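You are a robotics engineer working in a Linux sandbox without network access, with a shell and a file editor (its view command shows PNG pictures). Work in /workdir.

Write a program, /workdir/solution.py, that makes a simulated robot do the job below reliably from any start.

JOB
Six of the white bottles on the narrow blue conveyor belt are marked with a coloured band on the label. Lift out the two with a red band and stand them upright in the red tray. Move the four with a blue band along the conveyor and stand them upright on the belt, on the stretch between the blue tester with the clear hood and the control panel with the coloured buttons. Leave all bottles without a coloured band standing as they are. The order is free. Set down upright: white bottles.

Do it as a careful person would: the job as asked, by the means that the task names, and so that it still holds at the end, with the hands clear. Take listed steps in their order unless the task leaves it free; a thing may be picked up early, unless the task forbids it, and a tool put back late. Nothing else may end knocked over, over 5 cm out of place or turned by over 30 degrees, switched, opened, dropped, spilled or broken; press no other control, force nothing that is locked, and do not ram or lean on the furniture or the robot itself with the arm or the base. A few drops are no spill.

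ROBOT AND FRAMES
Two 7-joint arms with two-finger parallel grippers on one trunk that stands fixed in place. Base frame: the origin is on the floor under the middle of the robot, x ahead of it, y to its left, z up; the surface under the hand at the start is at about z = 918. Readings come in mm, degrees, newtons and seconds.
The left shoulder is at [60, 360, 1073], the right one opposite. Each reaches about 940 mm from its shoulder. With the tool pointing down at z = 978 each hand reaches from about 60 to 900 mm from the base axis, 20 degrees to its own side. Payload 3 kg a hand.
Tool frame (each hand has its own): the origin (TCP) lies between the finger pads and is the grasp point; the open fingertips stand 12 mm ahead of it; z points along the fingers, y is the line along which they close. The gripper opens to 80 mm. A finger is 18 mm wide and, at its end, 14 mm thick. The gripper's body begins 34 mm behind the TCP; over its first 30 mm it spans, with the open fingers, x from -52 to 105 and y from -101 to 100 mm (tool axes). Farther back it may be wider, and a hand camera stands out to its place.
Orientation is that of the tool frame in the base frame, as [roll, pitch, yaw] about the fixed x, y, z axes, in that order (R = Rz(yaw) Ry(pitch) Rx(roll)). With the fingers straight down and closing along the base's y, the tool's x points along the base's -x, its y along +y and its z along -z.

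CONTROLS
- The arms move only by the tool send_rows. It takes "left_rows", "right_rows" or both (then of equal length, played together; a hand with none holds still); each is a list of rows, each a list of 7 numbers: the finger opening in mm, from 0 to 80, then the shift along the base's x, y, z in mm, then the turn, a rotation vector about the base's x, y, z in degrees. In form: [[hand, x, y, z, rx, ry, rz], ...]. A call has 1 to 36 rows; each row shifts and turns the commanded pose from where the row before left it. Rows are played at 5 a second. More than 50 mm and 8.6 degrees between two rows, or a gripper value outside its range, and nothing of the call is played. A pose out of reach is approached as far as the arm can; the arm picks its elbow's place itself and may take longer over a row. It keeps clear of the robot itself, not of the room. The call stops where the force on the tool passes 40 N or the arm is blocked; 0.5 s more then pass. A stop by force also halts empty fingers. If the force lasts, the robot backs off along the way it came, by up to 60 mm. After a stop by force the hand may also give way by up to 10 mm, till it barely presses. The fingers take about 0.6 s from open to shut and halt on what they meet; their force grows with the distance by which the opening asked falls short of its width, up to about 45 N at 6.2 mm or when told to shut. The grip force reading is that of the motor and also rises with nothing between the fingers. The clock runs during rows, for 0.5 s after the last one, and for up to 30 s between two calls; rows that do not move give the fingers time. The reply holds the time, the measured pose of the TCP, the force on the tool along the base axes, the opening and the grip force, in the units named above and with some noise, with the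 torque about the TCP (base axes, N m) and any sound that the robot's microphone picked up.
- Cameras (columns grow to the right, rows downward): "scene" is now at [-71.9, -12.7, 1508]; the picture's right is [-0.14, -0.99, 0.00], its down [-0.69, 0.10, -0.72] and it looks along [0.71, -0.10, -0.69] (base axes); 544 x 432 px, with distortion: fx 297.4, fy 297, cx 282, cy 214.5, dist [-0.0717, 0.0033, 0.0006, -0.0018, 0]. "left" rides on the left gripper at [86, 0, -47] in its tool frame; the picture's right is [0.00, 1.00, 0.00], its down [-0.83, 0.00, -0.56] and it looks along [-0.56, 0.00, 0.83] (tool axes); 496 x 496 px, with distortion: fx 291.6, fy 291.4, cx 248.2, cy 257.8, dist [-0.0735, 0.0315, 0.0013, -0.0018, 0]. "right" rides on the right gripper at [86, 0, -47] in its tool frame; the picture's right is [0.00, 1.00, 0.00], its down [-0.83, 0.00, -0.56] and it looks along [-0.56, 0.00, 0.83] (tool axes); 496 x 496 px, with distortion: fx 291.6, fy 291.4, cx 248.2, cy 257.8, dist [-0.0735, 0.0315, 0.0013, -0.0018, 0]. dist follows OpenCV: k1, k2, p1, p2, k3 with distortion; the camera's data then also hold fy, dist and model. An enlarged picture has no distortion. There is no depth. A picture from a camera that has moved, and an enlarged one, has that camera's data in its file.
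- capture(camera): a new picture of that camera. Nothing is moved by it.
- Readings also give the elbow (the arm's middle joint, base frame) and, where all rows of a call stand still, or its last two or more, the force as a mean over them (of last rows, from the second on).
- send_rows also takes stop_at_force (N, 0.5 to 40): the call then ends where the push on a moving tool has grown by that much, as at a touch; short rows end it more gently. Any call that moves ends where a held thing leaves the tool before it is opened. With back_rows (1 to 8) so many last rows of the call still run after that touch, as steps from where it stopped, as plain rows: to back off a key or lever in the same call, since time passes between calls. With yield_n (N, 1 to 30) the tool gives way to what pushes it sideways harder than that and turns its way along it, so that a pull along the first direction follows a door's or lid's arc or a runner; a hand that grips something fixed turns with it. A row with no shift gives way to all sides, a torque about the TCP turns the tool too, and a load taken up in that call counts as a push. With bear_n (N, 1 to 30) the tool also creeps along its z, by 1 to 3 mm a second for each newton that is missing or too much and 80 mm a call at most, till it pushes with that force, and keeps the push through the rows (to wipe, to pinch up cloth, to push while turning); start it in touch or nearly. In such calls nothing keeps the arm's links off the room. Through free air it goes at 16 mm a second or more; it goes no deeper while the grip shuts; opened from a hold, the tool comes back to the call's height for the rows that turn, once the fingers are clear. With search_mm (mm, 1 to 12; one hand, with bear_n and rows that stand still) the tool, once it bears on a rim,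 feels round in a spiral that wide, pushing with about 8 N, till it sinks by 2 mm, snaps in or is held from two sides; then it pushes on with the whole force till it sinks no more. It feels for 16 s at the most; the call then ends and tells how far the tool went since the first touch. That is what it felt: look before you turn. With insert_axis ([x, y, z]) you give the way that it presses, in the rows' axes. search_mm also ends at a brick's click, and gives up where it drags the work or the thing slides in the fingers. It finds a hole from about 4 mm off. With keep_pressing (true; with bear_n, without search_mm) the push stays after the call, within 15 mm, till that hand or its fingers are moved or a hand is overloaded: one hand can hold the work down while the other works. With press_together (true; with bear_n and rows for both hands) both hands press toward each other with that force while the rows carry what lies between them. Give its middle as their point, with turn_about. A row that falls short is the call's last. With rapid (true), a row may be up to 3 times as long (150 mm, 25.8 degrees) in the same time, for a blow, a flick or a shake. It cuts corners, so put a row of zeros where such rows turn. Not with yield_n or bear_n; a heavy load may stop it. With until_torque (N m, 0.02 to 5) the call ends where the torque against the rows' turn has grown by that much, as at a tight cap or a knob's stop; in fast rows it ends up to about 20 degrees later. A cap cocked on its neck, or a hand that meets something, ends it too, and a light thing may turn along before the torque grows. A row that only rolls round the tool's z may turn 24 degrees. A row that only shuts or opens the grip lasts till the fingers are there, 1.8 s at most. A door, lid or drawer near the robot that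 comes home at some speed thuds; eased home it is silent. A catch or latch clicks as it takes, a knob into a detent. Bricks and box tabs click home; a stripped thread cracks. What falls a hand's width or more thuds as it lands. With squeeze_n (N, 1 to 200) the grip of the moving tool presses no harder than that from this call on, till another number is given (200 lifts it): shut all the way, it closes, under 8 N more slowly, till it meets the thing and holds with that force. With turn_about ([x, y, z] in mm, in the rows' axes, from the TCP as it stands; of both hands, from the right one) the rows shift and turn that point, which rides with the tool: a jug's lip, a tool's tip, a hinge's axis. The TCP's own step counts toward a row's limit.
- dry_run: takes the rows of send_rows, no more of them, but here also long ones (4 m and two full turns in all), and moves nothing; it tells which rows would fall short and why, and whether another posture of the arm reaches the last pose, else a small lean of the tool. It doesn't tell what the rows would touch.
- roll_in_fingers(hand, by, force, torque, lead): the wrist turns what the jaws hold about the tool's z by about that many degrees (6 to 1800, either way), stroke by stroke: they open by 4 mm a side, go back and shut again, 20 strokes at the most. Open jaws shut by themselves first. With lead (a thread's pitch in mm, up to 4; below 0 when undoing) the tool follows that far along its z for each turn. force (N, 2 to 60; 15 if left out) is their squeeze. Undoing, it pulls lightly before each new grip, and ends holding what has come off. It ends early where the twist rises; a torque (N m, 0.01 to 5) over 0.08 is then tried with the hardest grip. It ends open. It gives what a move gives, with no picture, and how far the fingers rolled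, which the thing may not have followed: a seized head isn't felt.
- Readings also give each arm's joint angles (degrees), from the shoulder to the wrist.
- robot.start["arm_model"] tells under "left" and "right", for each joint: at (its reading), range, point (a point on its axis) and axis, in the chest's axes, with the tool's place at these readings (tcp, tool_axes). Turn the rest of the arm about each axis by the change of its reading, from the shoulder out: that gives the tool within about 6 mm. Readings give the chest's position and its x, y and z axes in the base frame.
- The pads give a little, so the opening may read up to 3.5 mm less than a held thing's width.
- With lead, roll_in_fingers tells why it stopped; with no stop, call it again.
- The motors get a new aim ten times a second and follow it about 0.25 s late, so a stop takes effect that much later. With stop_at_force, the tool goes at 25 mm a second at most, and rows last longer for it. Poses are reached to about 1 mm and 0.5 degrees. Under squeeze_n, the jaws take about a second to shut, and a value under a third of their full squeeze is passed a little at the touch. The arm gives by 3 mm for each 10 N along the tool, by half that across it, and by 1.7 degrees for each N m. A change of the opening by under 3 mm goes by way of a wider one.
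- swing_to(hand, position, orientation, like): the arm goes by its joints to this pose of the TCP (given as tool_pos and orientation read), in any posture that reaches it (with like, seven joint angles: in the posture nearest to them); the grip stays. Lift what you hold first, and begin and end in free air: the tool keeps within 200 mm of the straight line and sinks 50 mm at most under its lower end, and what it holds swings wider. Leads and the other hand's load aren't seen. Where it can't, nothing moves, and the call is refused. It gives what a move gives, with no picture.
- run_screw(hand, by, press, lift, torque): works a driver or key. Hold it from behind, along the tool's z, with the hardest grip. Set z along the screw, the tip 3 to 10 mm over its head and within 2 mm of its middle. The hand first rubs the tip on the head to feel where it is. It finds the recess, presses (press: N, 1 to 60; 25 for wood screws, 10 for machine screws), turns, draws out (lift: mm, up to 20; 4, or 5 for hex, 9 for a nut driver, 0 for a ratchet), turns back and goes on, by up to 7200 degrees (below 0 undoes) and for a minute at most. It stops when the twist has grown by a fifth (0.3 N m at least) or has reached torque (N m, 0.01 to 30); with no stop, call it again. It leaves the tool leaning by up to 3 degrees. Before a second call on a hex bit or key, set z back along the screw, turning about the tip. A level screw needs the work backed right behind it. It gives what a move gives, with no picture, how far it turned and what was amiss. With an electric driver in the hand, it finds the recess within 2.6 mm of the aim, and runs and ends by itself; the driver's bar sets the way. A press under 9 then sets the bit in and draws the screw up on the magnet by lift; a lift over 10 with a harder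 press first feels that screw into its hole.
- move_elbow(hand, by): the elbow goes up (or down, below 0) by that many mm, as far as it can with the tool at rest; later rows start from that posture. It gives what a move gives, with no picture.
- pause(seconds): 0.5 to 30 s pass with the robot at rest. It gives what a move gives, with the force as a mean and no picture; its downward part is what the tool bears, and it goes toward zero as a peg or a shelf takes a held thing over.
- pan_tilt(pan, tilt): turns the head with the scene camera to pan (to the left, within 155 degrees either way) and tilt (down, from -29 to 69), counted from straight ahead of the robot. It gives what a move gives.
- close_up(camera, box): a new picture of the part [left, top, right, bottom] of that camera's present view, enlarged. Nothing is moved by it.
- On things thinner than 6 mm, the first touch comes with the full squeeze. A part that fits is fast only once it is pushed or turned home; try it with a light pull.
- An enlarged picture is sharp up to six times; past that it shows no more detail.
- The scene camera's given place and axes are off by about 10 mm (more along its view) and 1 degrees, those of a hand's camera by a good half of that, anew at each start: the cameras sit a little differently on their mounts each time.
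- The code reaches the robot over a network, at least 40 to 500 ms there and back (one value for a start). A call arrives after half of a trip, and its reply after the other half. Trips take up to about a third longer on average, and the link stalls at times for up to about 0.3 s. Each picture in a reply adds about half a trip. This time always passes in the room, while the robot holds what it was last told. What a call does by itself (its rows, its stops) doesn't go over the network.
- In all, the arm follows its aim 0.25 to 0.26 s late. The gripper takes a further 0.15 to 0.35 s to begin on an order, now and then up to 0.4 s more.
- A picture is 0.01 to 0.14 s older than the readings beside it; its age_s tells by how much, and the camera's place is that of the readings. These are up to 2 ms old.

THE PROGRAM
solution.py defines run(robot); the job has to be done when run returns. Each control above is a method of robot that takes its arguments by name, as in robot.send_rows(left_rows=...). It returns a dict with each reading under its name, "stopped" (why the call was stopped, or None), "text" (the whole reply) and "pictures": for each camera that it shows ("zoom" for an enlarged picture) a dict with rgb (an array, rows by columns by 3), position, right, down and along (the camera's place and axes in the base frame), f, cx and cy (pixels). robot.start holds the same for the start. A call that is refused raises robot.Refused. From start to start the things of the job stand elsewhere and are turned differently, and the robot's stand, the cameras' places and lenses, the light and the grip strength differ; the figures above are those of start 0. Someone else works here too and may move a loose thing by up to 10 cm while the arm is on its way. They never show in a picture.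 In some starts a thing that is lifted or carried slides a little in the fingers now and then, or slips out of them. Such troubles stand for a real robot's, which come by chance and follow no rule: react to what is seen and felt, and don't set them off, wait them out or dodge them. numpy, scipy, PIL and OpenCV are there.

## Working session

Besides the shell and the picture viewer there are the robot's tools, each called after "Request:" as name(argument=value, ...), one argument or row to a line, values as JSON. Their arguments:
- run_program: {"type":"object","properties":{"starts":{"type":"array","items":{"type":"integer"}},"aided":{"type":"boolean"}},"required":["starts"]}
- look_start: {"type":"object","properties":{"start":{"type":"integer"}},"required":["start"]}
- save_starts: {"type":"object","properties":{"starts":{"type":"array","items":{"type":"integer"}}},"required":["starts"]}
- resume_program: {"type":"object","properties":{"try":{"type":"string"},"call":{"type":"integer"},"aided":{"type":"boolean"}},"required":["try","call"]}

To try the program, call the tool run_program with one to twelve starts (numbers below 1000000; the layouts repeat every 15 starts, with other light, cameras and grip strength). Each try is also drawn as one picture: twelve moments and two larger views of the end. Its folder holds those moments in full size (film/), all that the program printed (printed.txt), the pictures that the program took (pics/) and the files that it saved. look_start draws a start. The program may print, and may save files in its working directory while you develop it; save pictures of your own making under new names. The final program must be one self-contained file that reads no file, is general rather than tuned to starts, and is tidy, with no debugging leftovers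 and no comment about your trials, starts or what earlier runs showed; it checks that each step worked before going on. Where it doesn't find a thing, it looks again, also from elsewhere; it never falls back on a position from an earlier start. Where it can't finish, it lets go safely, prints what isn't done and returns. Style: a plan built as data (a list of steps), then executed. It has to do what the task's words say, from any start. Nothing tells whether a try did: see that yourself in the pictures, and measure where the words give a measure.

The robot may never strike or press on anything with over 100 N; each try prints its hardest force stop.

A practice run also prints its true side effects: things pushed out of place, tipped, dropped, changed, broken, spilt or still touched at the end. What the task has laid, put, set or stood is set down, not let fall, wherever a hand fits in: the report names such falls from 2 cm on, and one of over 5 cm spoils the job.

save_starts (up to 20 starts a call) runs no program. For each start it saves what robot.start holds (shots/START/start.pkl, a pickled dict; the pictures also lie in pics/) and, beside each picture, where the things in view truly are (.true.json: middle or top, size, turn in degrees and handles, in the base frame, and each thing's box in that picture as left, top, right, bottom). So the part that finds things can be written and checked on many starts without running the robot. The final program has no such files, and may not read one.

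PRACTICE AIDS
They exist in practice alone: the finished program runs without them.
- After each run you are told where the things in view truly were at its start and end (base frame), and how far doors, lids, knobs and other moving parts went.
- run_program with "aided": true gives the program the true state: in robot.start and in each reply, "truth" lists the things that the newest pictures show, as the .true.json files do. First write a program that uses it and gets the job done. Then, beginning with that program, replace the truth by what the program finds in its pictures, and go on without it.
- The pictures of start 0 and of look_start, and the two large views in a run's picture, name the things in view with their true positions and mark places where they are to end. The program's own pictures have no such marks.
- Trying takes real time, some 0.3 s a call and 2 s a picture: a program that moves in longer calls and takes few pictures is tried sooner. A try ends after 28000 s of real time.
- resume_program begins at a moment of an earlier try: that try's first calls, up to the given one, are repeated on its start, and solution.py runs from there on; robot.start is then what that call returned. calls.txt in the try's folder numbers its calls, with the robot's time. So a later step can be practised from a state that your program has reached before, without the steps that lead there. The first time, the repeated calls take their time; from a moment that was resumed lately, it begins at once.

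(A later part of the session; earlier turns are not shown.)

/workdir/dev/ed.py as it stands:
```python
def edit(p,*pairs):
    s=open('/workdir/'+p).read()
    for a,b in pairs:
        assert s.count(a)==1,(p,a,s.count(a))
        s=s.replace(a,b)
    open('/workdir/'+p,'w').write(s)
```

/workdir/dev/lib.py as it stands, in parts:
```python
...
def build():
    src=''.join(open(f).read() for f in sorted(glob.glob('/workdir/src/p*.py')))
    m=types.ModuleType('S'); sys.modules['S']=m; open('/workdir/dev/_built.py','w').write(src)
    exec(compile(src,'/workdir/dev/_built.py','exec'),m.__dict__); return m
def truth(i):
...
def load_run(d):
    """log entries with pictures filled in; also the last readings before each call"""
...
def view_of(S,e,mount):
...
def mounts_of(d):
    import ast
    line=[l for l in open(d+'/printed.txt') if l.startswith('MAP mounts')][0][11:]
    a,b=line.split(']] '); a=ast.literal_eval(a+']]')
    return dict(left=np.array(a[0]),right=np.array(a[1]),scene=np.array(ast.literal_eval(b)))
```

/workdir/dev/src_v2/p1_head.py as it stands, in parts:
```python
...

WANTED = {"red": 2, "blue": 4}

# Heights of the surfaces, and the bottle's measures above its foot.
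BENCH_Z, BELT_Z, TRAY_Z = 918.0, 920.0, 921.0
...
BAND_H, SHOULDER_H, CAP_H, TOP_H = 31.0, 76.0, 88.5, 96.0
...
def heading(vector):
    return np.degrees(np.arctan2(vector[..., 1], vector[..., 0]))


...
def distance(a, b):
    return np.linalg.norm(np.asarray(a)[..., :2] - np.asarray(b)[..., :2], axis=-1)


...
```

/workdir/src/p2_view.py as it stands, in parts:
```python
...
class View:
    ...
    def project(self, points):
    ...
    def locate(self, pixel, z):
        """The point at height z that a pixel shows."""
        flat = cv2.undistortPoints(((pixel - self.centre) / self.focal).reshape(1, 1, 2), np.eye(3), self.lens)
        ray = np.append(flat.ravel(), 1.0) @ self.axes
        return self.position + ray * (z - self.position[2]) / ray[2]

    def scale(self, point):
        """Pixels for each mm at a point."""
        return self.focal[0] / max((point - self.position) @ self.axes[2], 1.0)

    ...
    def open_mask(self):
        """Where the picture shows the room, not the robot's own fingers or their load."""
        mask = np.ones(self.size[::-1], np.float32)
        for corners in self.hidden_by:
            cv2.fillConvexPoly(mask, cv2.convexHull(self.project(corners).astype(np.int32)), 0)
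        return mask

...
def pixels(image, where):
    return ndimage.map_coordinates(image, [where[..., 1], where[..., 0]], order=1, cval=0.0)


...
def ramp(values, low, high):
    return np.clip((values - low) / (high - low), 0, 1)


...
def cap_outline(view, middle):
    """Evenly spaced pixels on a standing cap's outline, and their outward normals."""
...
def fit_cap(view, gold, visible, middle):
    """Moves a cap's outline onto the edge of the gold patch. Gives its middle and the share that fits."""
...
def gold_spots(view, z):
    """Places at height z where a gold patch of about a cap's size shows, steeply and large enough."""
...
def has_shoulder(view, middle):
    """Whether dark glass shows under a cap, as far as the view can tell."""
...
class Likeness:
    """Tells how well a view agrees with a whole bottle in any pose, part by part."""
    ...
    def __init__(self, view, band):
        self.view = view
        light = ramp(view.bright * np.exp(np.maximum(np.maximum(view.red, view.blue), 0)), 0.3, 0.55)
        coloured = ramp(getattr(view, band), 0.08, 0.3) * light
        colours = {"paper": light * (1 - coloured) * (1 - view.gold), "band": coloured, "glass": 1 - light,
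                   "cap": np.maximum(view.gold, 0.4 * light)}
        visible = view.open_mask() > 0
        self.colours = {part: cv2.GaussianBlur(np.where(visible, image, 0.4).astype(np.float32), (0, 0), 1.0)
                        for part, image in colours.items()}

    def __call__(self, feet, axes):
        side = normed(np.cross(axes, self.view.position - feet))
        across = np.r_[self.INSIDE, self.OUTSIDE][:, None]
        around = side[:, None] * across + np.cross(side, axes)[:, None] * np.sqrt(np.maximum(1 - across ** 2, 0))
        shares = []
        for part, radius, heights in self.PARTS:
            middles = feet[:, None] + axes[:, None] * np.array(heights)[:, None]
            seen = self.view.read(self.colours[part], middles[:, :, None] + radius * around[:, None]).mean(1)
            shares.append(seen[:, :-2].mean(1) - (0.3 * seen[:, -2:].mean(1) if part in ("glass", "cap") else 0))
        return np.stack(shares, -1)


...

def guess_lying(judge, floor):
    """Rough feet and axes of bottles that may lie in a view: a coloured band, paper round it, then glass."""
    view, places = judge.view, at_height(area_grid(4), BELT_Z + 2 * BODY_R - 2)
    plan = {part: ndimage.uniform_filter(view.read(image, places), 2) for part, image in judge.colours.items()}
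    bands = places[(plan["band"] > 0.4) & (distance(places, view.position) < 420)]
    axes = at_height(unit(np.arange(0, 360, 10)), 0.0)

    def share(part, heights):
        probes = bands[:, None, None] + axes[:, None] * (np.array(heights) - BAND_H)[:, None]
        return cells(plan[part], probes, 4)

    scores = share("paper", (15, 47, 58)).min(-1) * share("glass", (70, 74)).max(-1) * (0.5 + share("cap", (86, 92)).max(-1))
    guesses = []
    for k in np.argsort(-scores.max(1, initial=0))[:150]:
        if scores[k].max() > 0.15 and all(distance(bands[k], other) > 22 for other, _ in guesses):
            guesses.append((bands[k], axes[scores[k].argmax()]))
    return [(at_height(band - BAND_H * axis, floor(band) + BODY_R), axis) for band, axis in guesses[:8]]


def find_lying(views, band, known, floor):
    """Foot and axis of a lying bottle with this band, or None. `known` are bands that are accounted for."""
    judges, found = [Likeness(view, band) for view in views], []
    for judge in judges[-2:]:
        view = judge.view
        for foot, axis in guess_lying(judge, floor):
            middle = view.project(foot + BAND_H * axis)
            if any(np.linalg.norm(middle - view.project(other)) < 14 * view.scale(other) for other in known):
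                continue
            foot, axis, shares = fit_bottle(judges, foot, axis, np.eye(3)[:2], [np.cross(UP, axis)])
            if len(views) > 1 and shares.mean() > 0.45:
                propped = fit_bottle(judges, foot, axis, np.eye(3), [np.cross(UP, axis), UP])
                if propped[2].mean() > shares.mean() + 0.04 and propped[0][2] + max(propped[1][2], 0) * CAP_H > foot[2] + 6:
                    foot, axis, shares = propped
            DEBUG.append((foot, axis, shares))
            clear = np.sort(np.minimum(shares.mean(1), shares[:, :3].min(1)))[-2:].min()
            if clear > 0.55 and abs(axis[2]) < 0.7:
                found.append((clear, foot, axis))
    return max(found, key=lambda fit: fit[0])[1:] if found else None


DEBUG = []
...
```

```bash
cd /workdir && python3 - <<'E'
import sys; sys.path.insert(0,'dev')
from ed import edit
edit('src/p2_view.py',
("coloured = ramp(getattr(view, band), 0.08, 0.3) * light","coloured = ramp(getattr(view, band), *BAND_STRENGTH[band]) * light"),
("def guess_lying(judge, floor):","def guess_lying(judge, known, floor):"),
('''    bands = places[(plan["band"] > 0.4) & (distance(places, view.position) < 420)]
''','''    bands = places[(plan["band"] > 0.4) & (distance(places, view.position) < 420)]
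    for other in known:
        bands = bands[distance(bands, other) > 27]
'''),
('''        view = judge.view
        for foot, axis in guess_lying(judge, floor):
            middle = view.project(foot + BAND_H * axis)
            if any(np.linalg.norm(middle - view.project(other)) < 14 * view.scale(other) for other in known):
                continue
''','''        for foot, axis in guess_lying(judge, known, floor):
'''))
edit('src/p1_head.py',('''WANTED = {"red": 2, "blue": 4}
''','''WANTED = {"red": 2, "blue": 4}
BAND_STRENGTH = {"red": (0.2, 0.5), "blue": (0.08, 0.3)}     # from a tint on white paper to the band's own colour
'''))
E
cat > dev/t14.py <<'E'
import sys,time; sys.path.insert(0,'dev')
from lib import *; S=build(); import cv2
def things(e):
    T=e['reply'].get('truth') or []; return T['things'] if isinstance(T,dict) else T
for spec in sys.argv[1:]:
    d,a,b=spec.split(':'); d='runs/'+d; L=load_run(d); M=mounts_of(d); prev=[]
    X0=truth(int(d.split('start')[1]))['X0']; floor=lambda p: 920. if abs(p[0]-X0)<37 else 918.
    for n,e in enumerate(L,1):
        if int(a)<=n<=int(b) and e['name']=='capture' and e['args']['camera']!='scene':
            h=e['args']['camera']
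            if e['last'][h+'_grip_width']<70: continue
            v=view_of(S,e,M[h]); prev=prev[-1:]+[v]
            ly=[(t['name'][0],t['centre']) for t in things(e) if t['name'].endswith('bottle') and t.get('tilt',0)>45]
            known=[v.locate(c.pixel,1008.5) for v in prev for c in v.caps]
            print(d[-7:],n,'lying truth',ly)
            for band in('red','blue'):
              for vs in ([v],prev)[:len(prev)]:
                S.DEBUG.clear(); t0=time.time(); r=S.find_lying(vs,band,known,floor)
                if S.DEBUG:
                    key=lambda q:np.minimum(q[2].mean(1),q[2][:,:3].min(1)).min()
                    f,ax,sh=max(S.DEBUG,key=key)
                    if key((f,ax,sh))>0.4: print('    ',band,len(vs),'HIT ' if r else 'miss',(f+46*ax).round(1),'%.0f up %.2f'%(S.heading(ax),ax[2]),*sh,len(S.DEBUG),'%.1fs'%(time.time()-t0))
E
python3 dev/t14.py 014_start52:106:160 014_start47:125:152 014_start51:198:230 013_start49:147:186 013_start45:140:148
```

```text
start52 109 lying truth [('s', [805.0, -253.0, 936.0])]
     blue 1 HIT  [ 807.3 -253.6  937.5] -33 up 0.00 [0.91 0.62 0.96 0.36 0.37] 8 0.2s
start52 112 lying truth [('s', [805.0, -253.0, 936.0])]
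     blue 1 HIT  [ 782.4 -238.7  937.5] 147 up 0.00 [1.   0.62 0.66 0.66 0.27] 8 0.2s
     blue 2 HIT  [ 807.1 -253.9  937.5] -32 up 0.00 [0.89 0.63 0.96 0.36 0.37] [0.94 0.66 0.96 0.34 0.36] 16 3.5s
start52 115 lying truth [('s', [805.0, -253.0, 936.0])]
     blue 1 HIT  [ 806.3 -253.7  937.5] -34 up 0.00 [0.91 0.82 0.94 0.51 0.45] 8 0.2s
     blue 2 HIT  [ 806.3 -254.1  937.5] -33 up 0.00 [0.92 0.67 0.96 0.28 0.36] [0.87 0.82 0.93 0.53 0.44] 16 2.2s
start52 118 lying truth [('s', [805.0, -253.0, 936.0])]
     blue 1 HIT  [ 807.3 -253.6  937.5] -33 up 0.00 [0.93 0.7  0.96 0.35 0.38] 8 0.3s
     blue 2 HIT  [ 806.5 -253.8  937.5] -33 up 0.00 [0.89 0.81 0.94 0.53 0.44] [0.93 0.73 0.95 0.31 0.39] 16 2.1s
start52 122 lying truth [('s', [805.0, -253.0, 936.0])]
     blue 1 HIT  [ 806.9 -253.2  937.5] -34 up 0.00 [0.9  0.59 0.95 0.44 0.43] 8 0.3s
     blue 2 HIT  [ 806.7 -254.   937.5] -34 up 0.00 [0.93 0.73 0.95 0.32 0.38] [0.88 0.6  0.94 0.47 0.42] 16 4.1s
start52 124 lying truth [('s', [805.0, -253.0, 936.0])]
     blue 1 HIT  [ 781.5 -238.8  937.5] 146 up 0.00 [0.98 0.68 0.66 0.64 0.27] 8 0.3s
     blue 2 HIT  [ 806.5 -254.4  937.5] -33 up 0.00 [0.85 0.6  0.94 0.48 0.42] [0.94 0.67 0.96 0.33 0.38] 16 4.4s
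start52 126 lying truth [('s', [805.0, -253.0, 936.0])]
     blue 1 HIT  [ 806.4 -253.2  937.5] -34 up 0.00 [0.91 0.8  0.94 0.5  0.42] 8 0.2s
     blue 2 HIT  [ 806.3 -253.7  937.5] -32 up 0.00 [0.93 0.66 0.96 0.31 0.38] [0.85 0.81 0.93 0.52 0.41] 16 2.9s
start52 128 lying truth [('s', [805.0, -253.0, 936.0])]
     blue 1 HIT  [ 807.2 -253.5  937.5] -33 up 0.00 [0.94 0.72 0.96 0.33 0.38] 8 0.2s
     blue 2 HIT  [ 806.7 -253.5  937.5] -33 up 0.00 [0.88 0.79 0.93 0.52 0.41] [0.93 0.73 0.95 0.3  0.39] 16 3.6s
start52 131 lying truth [('s', [805.0, -253.0, 936.0])]
     blue 1 HIT  [754.7 289.8 937.5] -13 up 0.00 [0.68 0.74 0.71 0.61 0.62] 8 0.2s
start52 133 lying truth [('s', [805.0, -253.0, 936.0])]
     blue 1 HIT  [754.3 322.7 937.5] 6 up 0.00 [0.63 0.81 0.72 0.49 0.6 ] 8 0.2s
     blue 2 miss [757.1 331.5 937.5] 1 up 0.00 [0.58 0.79 0.69 0.62 0.68] [0.52 0.74 0.85 0.46 0.65] 16 3.6s
start52 136 lying truth [('s', [805.0, -253.0, 936.0])]
     blue 1 HIT  [ 760.  -328.8  937.5] -38 up 0.00 [0.61 0.57 0.63 0.68 0.62] 8 0.3s
     blue 2 miss [754.5 202.  937.5] 9 up 0.00 [0.59 0.81 0.71 0.51 0.49] [0.92 0.58 0.89 0.   0.28] 16 3.3s
start52 138 lying truth [('s', [805.0, -253.0, 936.0])]
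     blue 1 HIT  [ 807.9 -253.1  937.5] -35 up 0.00 [0.9  0.6  0.92 0.48 0.34] 8 0.2s
     blue 2 miss [ 806.9 -253.7  937.5] -34 up 0.00 [0.93 0.53 0.96 0.33 0.41] [0.87 0.63 0.91 0.48 0.35] 16 2.9s
start52 140 lying truth [('s', [805.0, -253.0, 936.0])]
     blue 1 HIT  [ 782.  -238.6  937.5] 145 up 0.00 [0.98 0.67 0.66 0.68 0.27] 8 0.3s
     blue 2 HIT  [ 807.1 -253.9  937.5] -32 up 0.00 [0.83 0.61 0.91 0.51 0.35] [0.94 0.65 0.96 0.33 0.36] 16 3.9s
start52 142 lying truth [('s', [805.0, -253.0, 936.0])]
     blue 1 HIT  [ 806.4 -253.2  937.5] -34 up 0.00 [0.92 0.8  0.94 0.51 0.44] 8 0.2s
     blue 2 HIT  [ 806.5 -253.9  937.5] -33 up 0.00 [0.92 0.65 0.96 0.28 0.37] [0.86 0.79 0.93 0.53 0.43] 16 2.8s
start52 144 lying truth [('s', [805.0, -253.0, 936.0])]
     blue 1 HIT  [ 807.1 -253.4  937.5] -32 up 0.00 [0.93 0.71 0.96 0.32 0.41] 8 0.2s
     blue 2 HIT  [ 806.8 -253.1  937.5] -33 up 0.00 [0.9  0.78 0.94 0.53 0.44] [0.94 0.7  0.96 0.29 0.41] 16 3.2s
start52 146 lying truth [('s', [805.0, -253.0, 936.0])]
     red 1 miss [496.2 -22.4 935.5] -31 up 0.00 [0.55 0.82 0.49 0.43 0.28] 4 0.2s
     blue 1 miss [ 783.1 -242.9  937.5] 122 up 0.00 [0.92 0.48 0.56 0.77 0.28] 8 0.3s
     blue 2 miss [ 782.8 -245.5  937.5] 101 up 0.00 [0.5  0.69 0.61 0.29 0.28] [0.78 0.54 0.54 0.6  0.28] 16 3.2s
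start52 148 lying truth [('s', [805.0, -253.0, 936.0])]
     blue 1 miss [732.4 -53.8 937.5] -177 up 0.00 [0.65 0.49 0.53 0.34 0.28] 6 0.1s
     blue 2 miss [732.5 -60.  937.5] -180 up 0.00 [0.69 0.53 0.52 0.02 0.28] [0.67 0.47 0.55 0.3  0.28] 14 0.9s
start52 151 lying truth [('s', [805.0, -253.0, 936.0])]
     blue 1 miss [705.1 374.  935.5] -172 up 0.00 [0.52 0.79 0.72 0.17 0.28] 8 0.2s
     blue 2 miss [716.1 383.  931. ] -167 up -0.67 [0.73 0.66 0.93 0.21 0.26] [0.73 0.72 0.8  0.02 0.28] 14 1.7s
start52 154 lying truth [('s', [805.0, -253.0, 936.0])]
start52 157 lying truth [('s', [805.0, -253.0, 936.0])]
     red 1 miss [541.1 -41.6 935.5] 173 up 0.00 [0.61 0.57 0.43 0.53 0.28] 2 0.1s
start52 159 lying truth [('s', [805.0, -253.0, 936.0])]
     blue 1 HIT  [ 806.7 -254.4  937.5] -35 up 0.00 [0.92 0.63 0.95 0.36 0.37] 8 0.3s
start47 128 lying truth [('s', [713.0, -283.0, 937.0])]
     blue 1 HIT  [ 712.2 -283.9  937.5] -35 up 0.00 [0.92 0.82 0.92 0.55 0.42] 8 0.2s
start47 131 lying truth [('s', [713.0, -283.0, 937.0])]
     blue 1 HIT  [ 712.4 -283.1  937.5] -35 up 0.00 [0.93 0.85 0.94 0.46 0.43] 8 0.2s
     blue 2 HIT  [ 712.5 -283.2  937.5] -34 up 0.00 [0.91 0.83 0.92 0.52 0.42] [0.93 0.84 0.94 0.47 0.43] 16 3.9s
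start47 135 lying truth [('s', [713.0, -283.0, 937.0])]
     blue 1 HIT  [ 712.7 -283.7  937.5] -35 up 0.00 [0.92 0.85 0.94 0.67 0.48] 8 0.2s
     blue 2 HIT  [ 712.5 -283.4  937.5] -35 up 0.00 [0.92 0.83 0.94 0.48 0.43] [0.94 0.86 0.94 0.63 0.49] 16 3.8s
start47 148 lying truth [('s', [559.0, -118.0, 935.0])]
     blue 1 HIT  [ 559.1 -119.1  935.5] -18 up 0.00 [0.95 0.66 0.97 0.38 0.53] 8 0.2s
start47 150 lying truth [('s', [559.0, -118.0, 935.0])]
     blue 1 HIT  [ 559.  -118.3  935.5] -17 up 0.00 [0.96 0.77 0.97 0.41 0.49] 8 0.2s
     blue 2 HIT  [ 559.  -118.4  935.5] -17 up 0.00 [0.96 0.67 0.97 0.34 0.53] [0.96 0.77 0.97 0.42 0.49] 16 2.4s
start47 152 lying truth [('s', [559.0, -118.0, 935.0])]
     blue 1 HIT  [ 560.  -118.4  935.5] -17 up 0.00 [0.94 0.77 0.97 0.67 0.55] 8 0.1s
     blue 2 HIT  [ 559.5 -118.3  935.5] -17 up 0.00 [0.93 0.75 0.97 0.45 0.49] [0.97 0.79 0.97 0.59 0.56] 16 1.2s
start51 201 lying truth [('s', [696.0, 13.0, 935.0])]
     blue 1 miss [697.5  12.  935.5] -109 up 0.00 [0.92 0.48 0.97 0.69 0.58] 8 0.2s
start51 204 lying truth [('s', [696.0, 13.0, 935.0])]
     blue 1 HIT  [697.5  12.2 935.5] -110 up 0.00 [0.96 0.73 0.98 0.67 0.5 ] 8 0.2s
     blue 2 miss [697.5  12.2 935.5] -110 up 0.00 [0.93 0.49 0.98 0.67 0.58] [0.96 0.73 0.98 0.67 0.5 ] 16 2.5s
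start51 207 lying truth [('s', [696.0, 13.0, 935.0])]
     blue 1 HIT  [697.   13.5 935.5] -109 up 0.00 [0.95 0.58 0.98 0.6  0.54] 8 0.3s
     blue 2 miss [697.5  12.5 935.5] -109 up 0.00 [0.97 0.73 0.98 0.63 0.5 ] [0.92 0.51 0.97 0.65 0.54] 16 2.5s
start51 224 lying truth [('s', [440.0, 12.0, 935.0])]
     blue 1 HIT  [442.1  12.5 935.5] -1 up 0.00 [0.96 0.59 0.98 0.41 0.56] 8 0.3s
     blue 2 miss [719.8 -12.7 937.5] -162 up 0.00 [0.4  0.41 0.93 0.32 0.52] [0.7  0.53 0.51 0.04 0.28] 16 2.5s
start51 227 lying truth [('s', [440.0, 12.0, 935.0])]
     red 1 miss [ 686.5 -170.4  935.5] 22 up 0.00 [0.61 0.65 0.44 0.36 0.28] 7 0.2s
     blue 1 HIT  [442.1  12.  935.5] -1 up 0.00 [0.97 0.68 0.98 0.34 0.52] 8 0.3s
     blue 2 HIT  [442.1  12.6 935.5] -1 up 0.00 [0.96 0.59 0.98 0.41 0.56] [0.97 0.68 0.98 0.33 0.52] 16 2.0s
start51 230 lying truth [('s', [440.0, 12.0, 935.0])]
     blue 1 HIT  [441.5  13.7 935.5] -2 up 0.00 [0.96 0.69 0.98 0.65 0.58] 7 0.2s
     blue 2 HIT  [441.5  12.4 935.5] -1 up 0.00 [0.98 0.67 0.97 0.26 0.53] [0.96 0.66 0.97 0.66 0.58] 15 1.8s
start49 151 lying truth []
     blue 1 HIT  [ 768.8 -263.   937.5] -52 up 0.00 [0.9  0.75 0.93 0.55 0.37] 8 0.2s
start49 153 lying truth []
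     blue 1 HIT  [ 769.  -262.8  937.5] -52 up 0.00 [0.91 0.69 0.91 0.61 0.55] 8 0.3s
     blue 2 HIT  [ 769.  -262.8  937.5] -52 up 0.00 [0.9  0.75 0.94 0.54 0.38] [0.91 0.69 0.91 0.61 0.55] 16 4.6s
start49 156 lying truth []
     blue 1 HIT  [756.1 270.8 937.5] 0 up 0.00 [0.7  0.71 0.73 0.61 0.6 ] 8 0.2s
start49 158 lying truth []
     blue 1 HIT  [753.6 251.3 937.5] 13 up 0.00 [0.69 0.84 0.78 0.61 0.52] 8 0.2s
     blue 2 HIT  [755.6 260.4 937.5] 9 up 0.00 [0.72 0.76 0.7  0.51 0.57] [0.62 0.78 0.73 0.6  0.6 ] 16 3.6s
start49 161 lying truth []
     blue 1 HIT  [ 769.9 -262.6  937.5] -53 up 0.00 [0.92 0.66 0.94 0.55 0.45] 8 0.3s
     blue 2 HIT  [753.2 251.4 937.5] 13 up 0.00 [0.7  0.84 0.77 0.59 0.53] [0.94 0.58 0.75 0.29 0.28] 16 3.3s
start49 164 lying truth []
     blue 1 HIT  [ 768.1 -262.8  937.5] -52 up 0.00 [0.9  0.82 0.94 0.54 0.44] 8 0.3s
     blue 2 HIT  [ 768.5 -263.   937.5] -53 up 0.00 [0.93 0.67 0.92 0.49 0.45] [0.87 0.78 0.93 0.57 0.44] 16 3.3s
start49 167 lying truth []
     blue 1 HIT  [ 768.9 -262.6  937.5] -53 up 0.00 [0.93 0.82 0.92 0.67 0.54] 8 0.3s
     blue 2 HIT  [ 768.3 -262.5  937.5] -52 up 0.00 [0.91 0.82 0.93 0.53 0.44] [0.94 0.83 0.91 0.63 0.54] 16 2.9s
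start49 171 lying truth []
     blue 1 HIT  [ 768.8 -262.5  937.5] -52 up 0.00 [0.92 0.81 0.94 0.56 0.37] 8 0.2s
     blue 2 HIT  [ 768.8 -262.5  937.5] -52 up 0.00 [0.93 0.82 0.92 0.66 0.54] [0.92 0.81 0.94 0.56 0.37] 16 4.3s
start49 173 lying truth []
     blue 1 HIT  [ 770.6 -259.4  937.5] -44 up 0.00 [0.88 0.64 0.89 0.28 0.55] 8 0.3s
     blue 2 HIT  [ 768.7 -262.5  937.5] -51 up 0.00 [0.91 0.81 0.94 0.56 0.38] [0.9  0.71 0.93 0.23 0.36] 16 3.6s
start49 175 lying truth []
     blue 1 miss [ 738.2 -291.6  935.5] 6 up 0.00 [0.77 0.73 0.57 0.16 0.19] 8 0.2s
     blue 2 miss [ 769.8 -261.3  937.5] -48 up 0.00 [0.89 0.69 0.92 0.24 0.44] [0.84 0.45 0.93 0.35 0.27] 16 2.9s
start49 177 lying truth []
start49 180 lying truth []
     blue 1 miss [704.1 326.4 935.5] 152 up 0.00 [0.61 0.58 0.78 0.26 0.26] 8 0.3s
     blue 2 miss [716.4 358.4 932.5] -170 up -0.33 [0.82 0.69 0.78 0.13 0.26] [0.83 0.64 0.63 0.28 0.28] 13 2.0s
start49 182 lying truth []
start49 186 lying truth []
     red 1 miss [289.2  91.1 935.5] -149 up 0.00 [0.45 0.76 0.45 0.45 0.24] 8 0.2s
start45 142 lying truth []
     red 1 HIT  [610.  152.6 935.5] 179 up 0.00 [0.9  0.69 0.95 0.71 0.58] 2 0.1s
     blue 1 miss [660.3 285.7 935.5] -175 up 0.00 [0.47 0.76 0.73 0.5  0.2 ] 8 0.3s
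start45 144 lying truth []
     red 1 HIT  [610.4 154.1 935.5] 179 up 0.00 [0.92 0.77 0.95 0.72 0.46] 1 0.1s
     red 2 HIT  [610.5 153.1 935.5] 179 up 0.00 [0.92 0.71 0.95 0.67 0.57] [0.93 0.77 0.96 0.68 0.46] 3 0.7s
     blue 1 miss [665.7 284.  935.5] 175 up 0.00 [0.44 0.86 0.73 0.69 0.11] 8 0.2s
     blue 2 miss [663.9 285.4 935.5] 178 up 0.00 [0.56 0.74 0.65 0.38 0.23] [0.44 0.76 0.76 0.76 0.1 ] 16 4.0s
start45 146 lying truth []
     red 1 HIT  [610.5 153.  935.5] -180 up 0.00 [0.93 0.78 0.96 0.77 0.6 ] 2 0.1s
     red 2 HIT  [610.9 153.4 935.5] 180 up 0.00 [0.94 0.78 0.96 0.66 0.46] [0.94 0.78 0.96 0.73 0.6 ] 3 0.5s
     blue 1 HIT  [666.6 318.9 935.5] -172 up 0.00 [0.66 0.7  0.59 0.59 0.23] 8 0.2s
     blue 2 miss [654.7 279.3 955.2] 170 up -0.17 [0.49 0.74 0.68 0.72 0.12] [0.64 0.6  0.59 0.63 0.16] 16 2.2s
start45 148 lying truth []
     red 1 HIT  [610.5 153.6 935.5] 179 up 0.00 [0.93 0.78 0.96 0.71 0.62] 2 0.1s
     red 2 HIT  [610.5 153.1 935.5] 179 up 0.00 [0.93 0.78 0.96 0.77 0.6 ] [0.93 0.77 0.96 0.7  0.63] 4 0.8s
     blue 1 miss [664.  314.7 935.5] -171 up 0.00 [0.55 0.84 0.64 0.57 0.21] 8 0.2s
     blue 2 HIT  [648.3 289.1 956.4] -159 up -0.21 [0.8  0.66 0.59 0.74 0.13] [0.67 0.7  0.59 0.74 0.12] 16 3.2s
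```

```bash
cd /workdir && python3 - <<'E'
import sys; sys.path.insert(0,'dev')
from ed import edit
edit('src/p2_view.py',
('''            clear = np.sort(np.minimum(shares.mean(1), shares[:, :3].min(1)))[-2:].min()
            if clear > 0.55 and abs(axis[2]) < 0.7:
                found.append((clear, foot, axis))
''','''            if Likeness.convinces(shares).sum() >= min(len(views), 2) and abs(axis[2]) < 0.7:
                found.append((shares.mean(), foot, axis))
'''),
("shares.mean() > 0.45:","shares.mean() > 0.55:"),
('''    def __call__(self, feet, axes):''','''    @staticmethod
    def convinces(shares):
        return (shares > [0.75, 0.4, 0.85, 0.2, 0.3]).all(-1)

    def __call__(self, feet, axes):'''))
E
python3 dev/t14.py 014_start52:106:160 014_start47:125:152 014_start51:198:230 013_start49:147:186 013_start45:140:148 | awk '/HIT/{print $1,$2,$4,$5,$6,$7,$8} ' | tr -d '[]' | awk '{printf "%s%s %d %d | ",substr($1,1,1),$2,$3,$4}'; echo
cat > dev/t15.py <<'E'
import sys; sys.path.insert(0,'dev')
from lib import *; S=build(); import cv2
d='runs/'+sys.argv[1]; L=load_run(d); e=L[int(sys.argv[2])-1]; h=e['args']['camera']; v=view_of(S,e,mounts_of(d)[h])
im=v.rgb.copy(); g=np.dstack([(v.gold*255).astype(np.uint8)]*3)
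print('tcp',v.arm.pose)
for m in S.gold_spots(v,1008.5):
    m2,fit=S.fit_cap(v,v.gold,v.open_mask(),m); o,_=S.cap_outline(v,m2)
    inside=v.project(m2)+(o-v.project(m2))*np.array([.35,.7])[:,None,None]
    print(m,m2,'fit %.2f inside %.2f'%(fit,S.pixels(v.gold,inside).mean()),S.has_shoulder(v,m2))
    for p in o: cv2.circle(im,tuple(np.rint(p).astype(int)),1,(0,255,0),-1)
cv2.imwrite('dev/a.png',cv2.resize(np.hstack([im,g]),None,fx=1.6,fy=1.6)[...,::-1])
E
python3 dev/t15.py 014_start52 307
```

```text
b1 807 -253 | b2 807 -253 | b1 806 -253 | b2 806 -254 | b1 807 -253 | b2 806 -253 | b1 806 -253 | b2 806 -254 | b2 806 -254 | b1 806 -253 | b2 806 -253 | b1 807 -253 | b2 806 -253 | b1 760 -328 | b1 807 -253 | b2 806 -253 | b2 807 -253 | b1 806 -253 | b2 806 -253 | b1 807 -253 | b2 806 -253 | b1 806 -254 | b1 712 -283 | b1 712 -283 | b2 712 -283 | b1 712 -283 | b2 712 -283 | b1 559 -119 | b1 559 -118 | b2 559 -118 | b1 560 -118 | b2 559 -118 | b1 697 12 | b1 697 12 | b2 697 12 | b1 697 13 | b2 697 12 | b1 442 12 | b1 442 12 | b2 442 12 | b1 441 13 | b2 441 12 | b1 768 -263 | b1 769 -262 | b2 769 -262 | b1 756 270 | b1 769 -262 | b1 768 -262 | b2 768 -263 | b1 768 -262 | b2 768 -262 | b1 768 -262 | b2 768 -262 | b1 770 -259 | b2 768 -262 | r1 610 152 | r1 610 154 | r2 610 153 | r1 610 153 | r2 610 153 | r1 610 153 | r2 610 153 | 
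tcp Pose(position=array([ 770.7,  369.9, 1051.6]), yaw=np.float64(-89.69930185731144), lean=np.float64(0.10000000000000009))
[ 770.   370.  1008.5] [ 770.17  367.9  1008.5 ] fit 0.95 inside 0.84 False
[ 772.5  327.5 1008.5] [ 772.72  322.47 1008.5 ] fit 0.93 inside 0.85 False
[ 772.5  457.5 1008.5] [ 773.25  457.56 1008.5 ] fit 1.00 inside 0.98 True
[ 775.   412.5 1008.5] [ 772.75  412.24 1008.5 ] fit 0.99 inside 0.84 True
```

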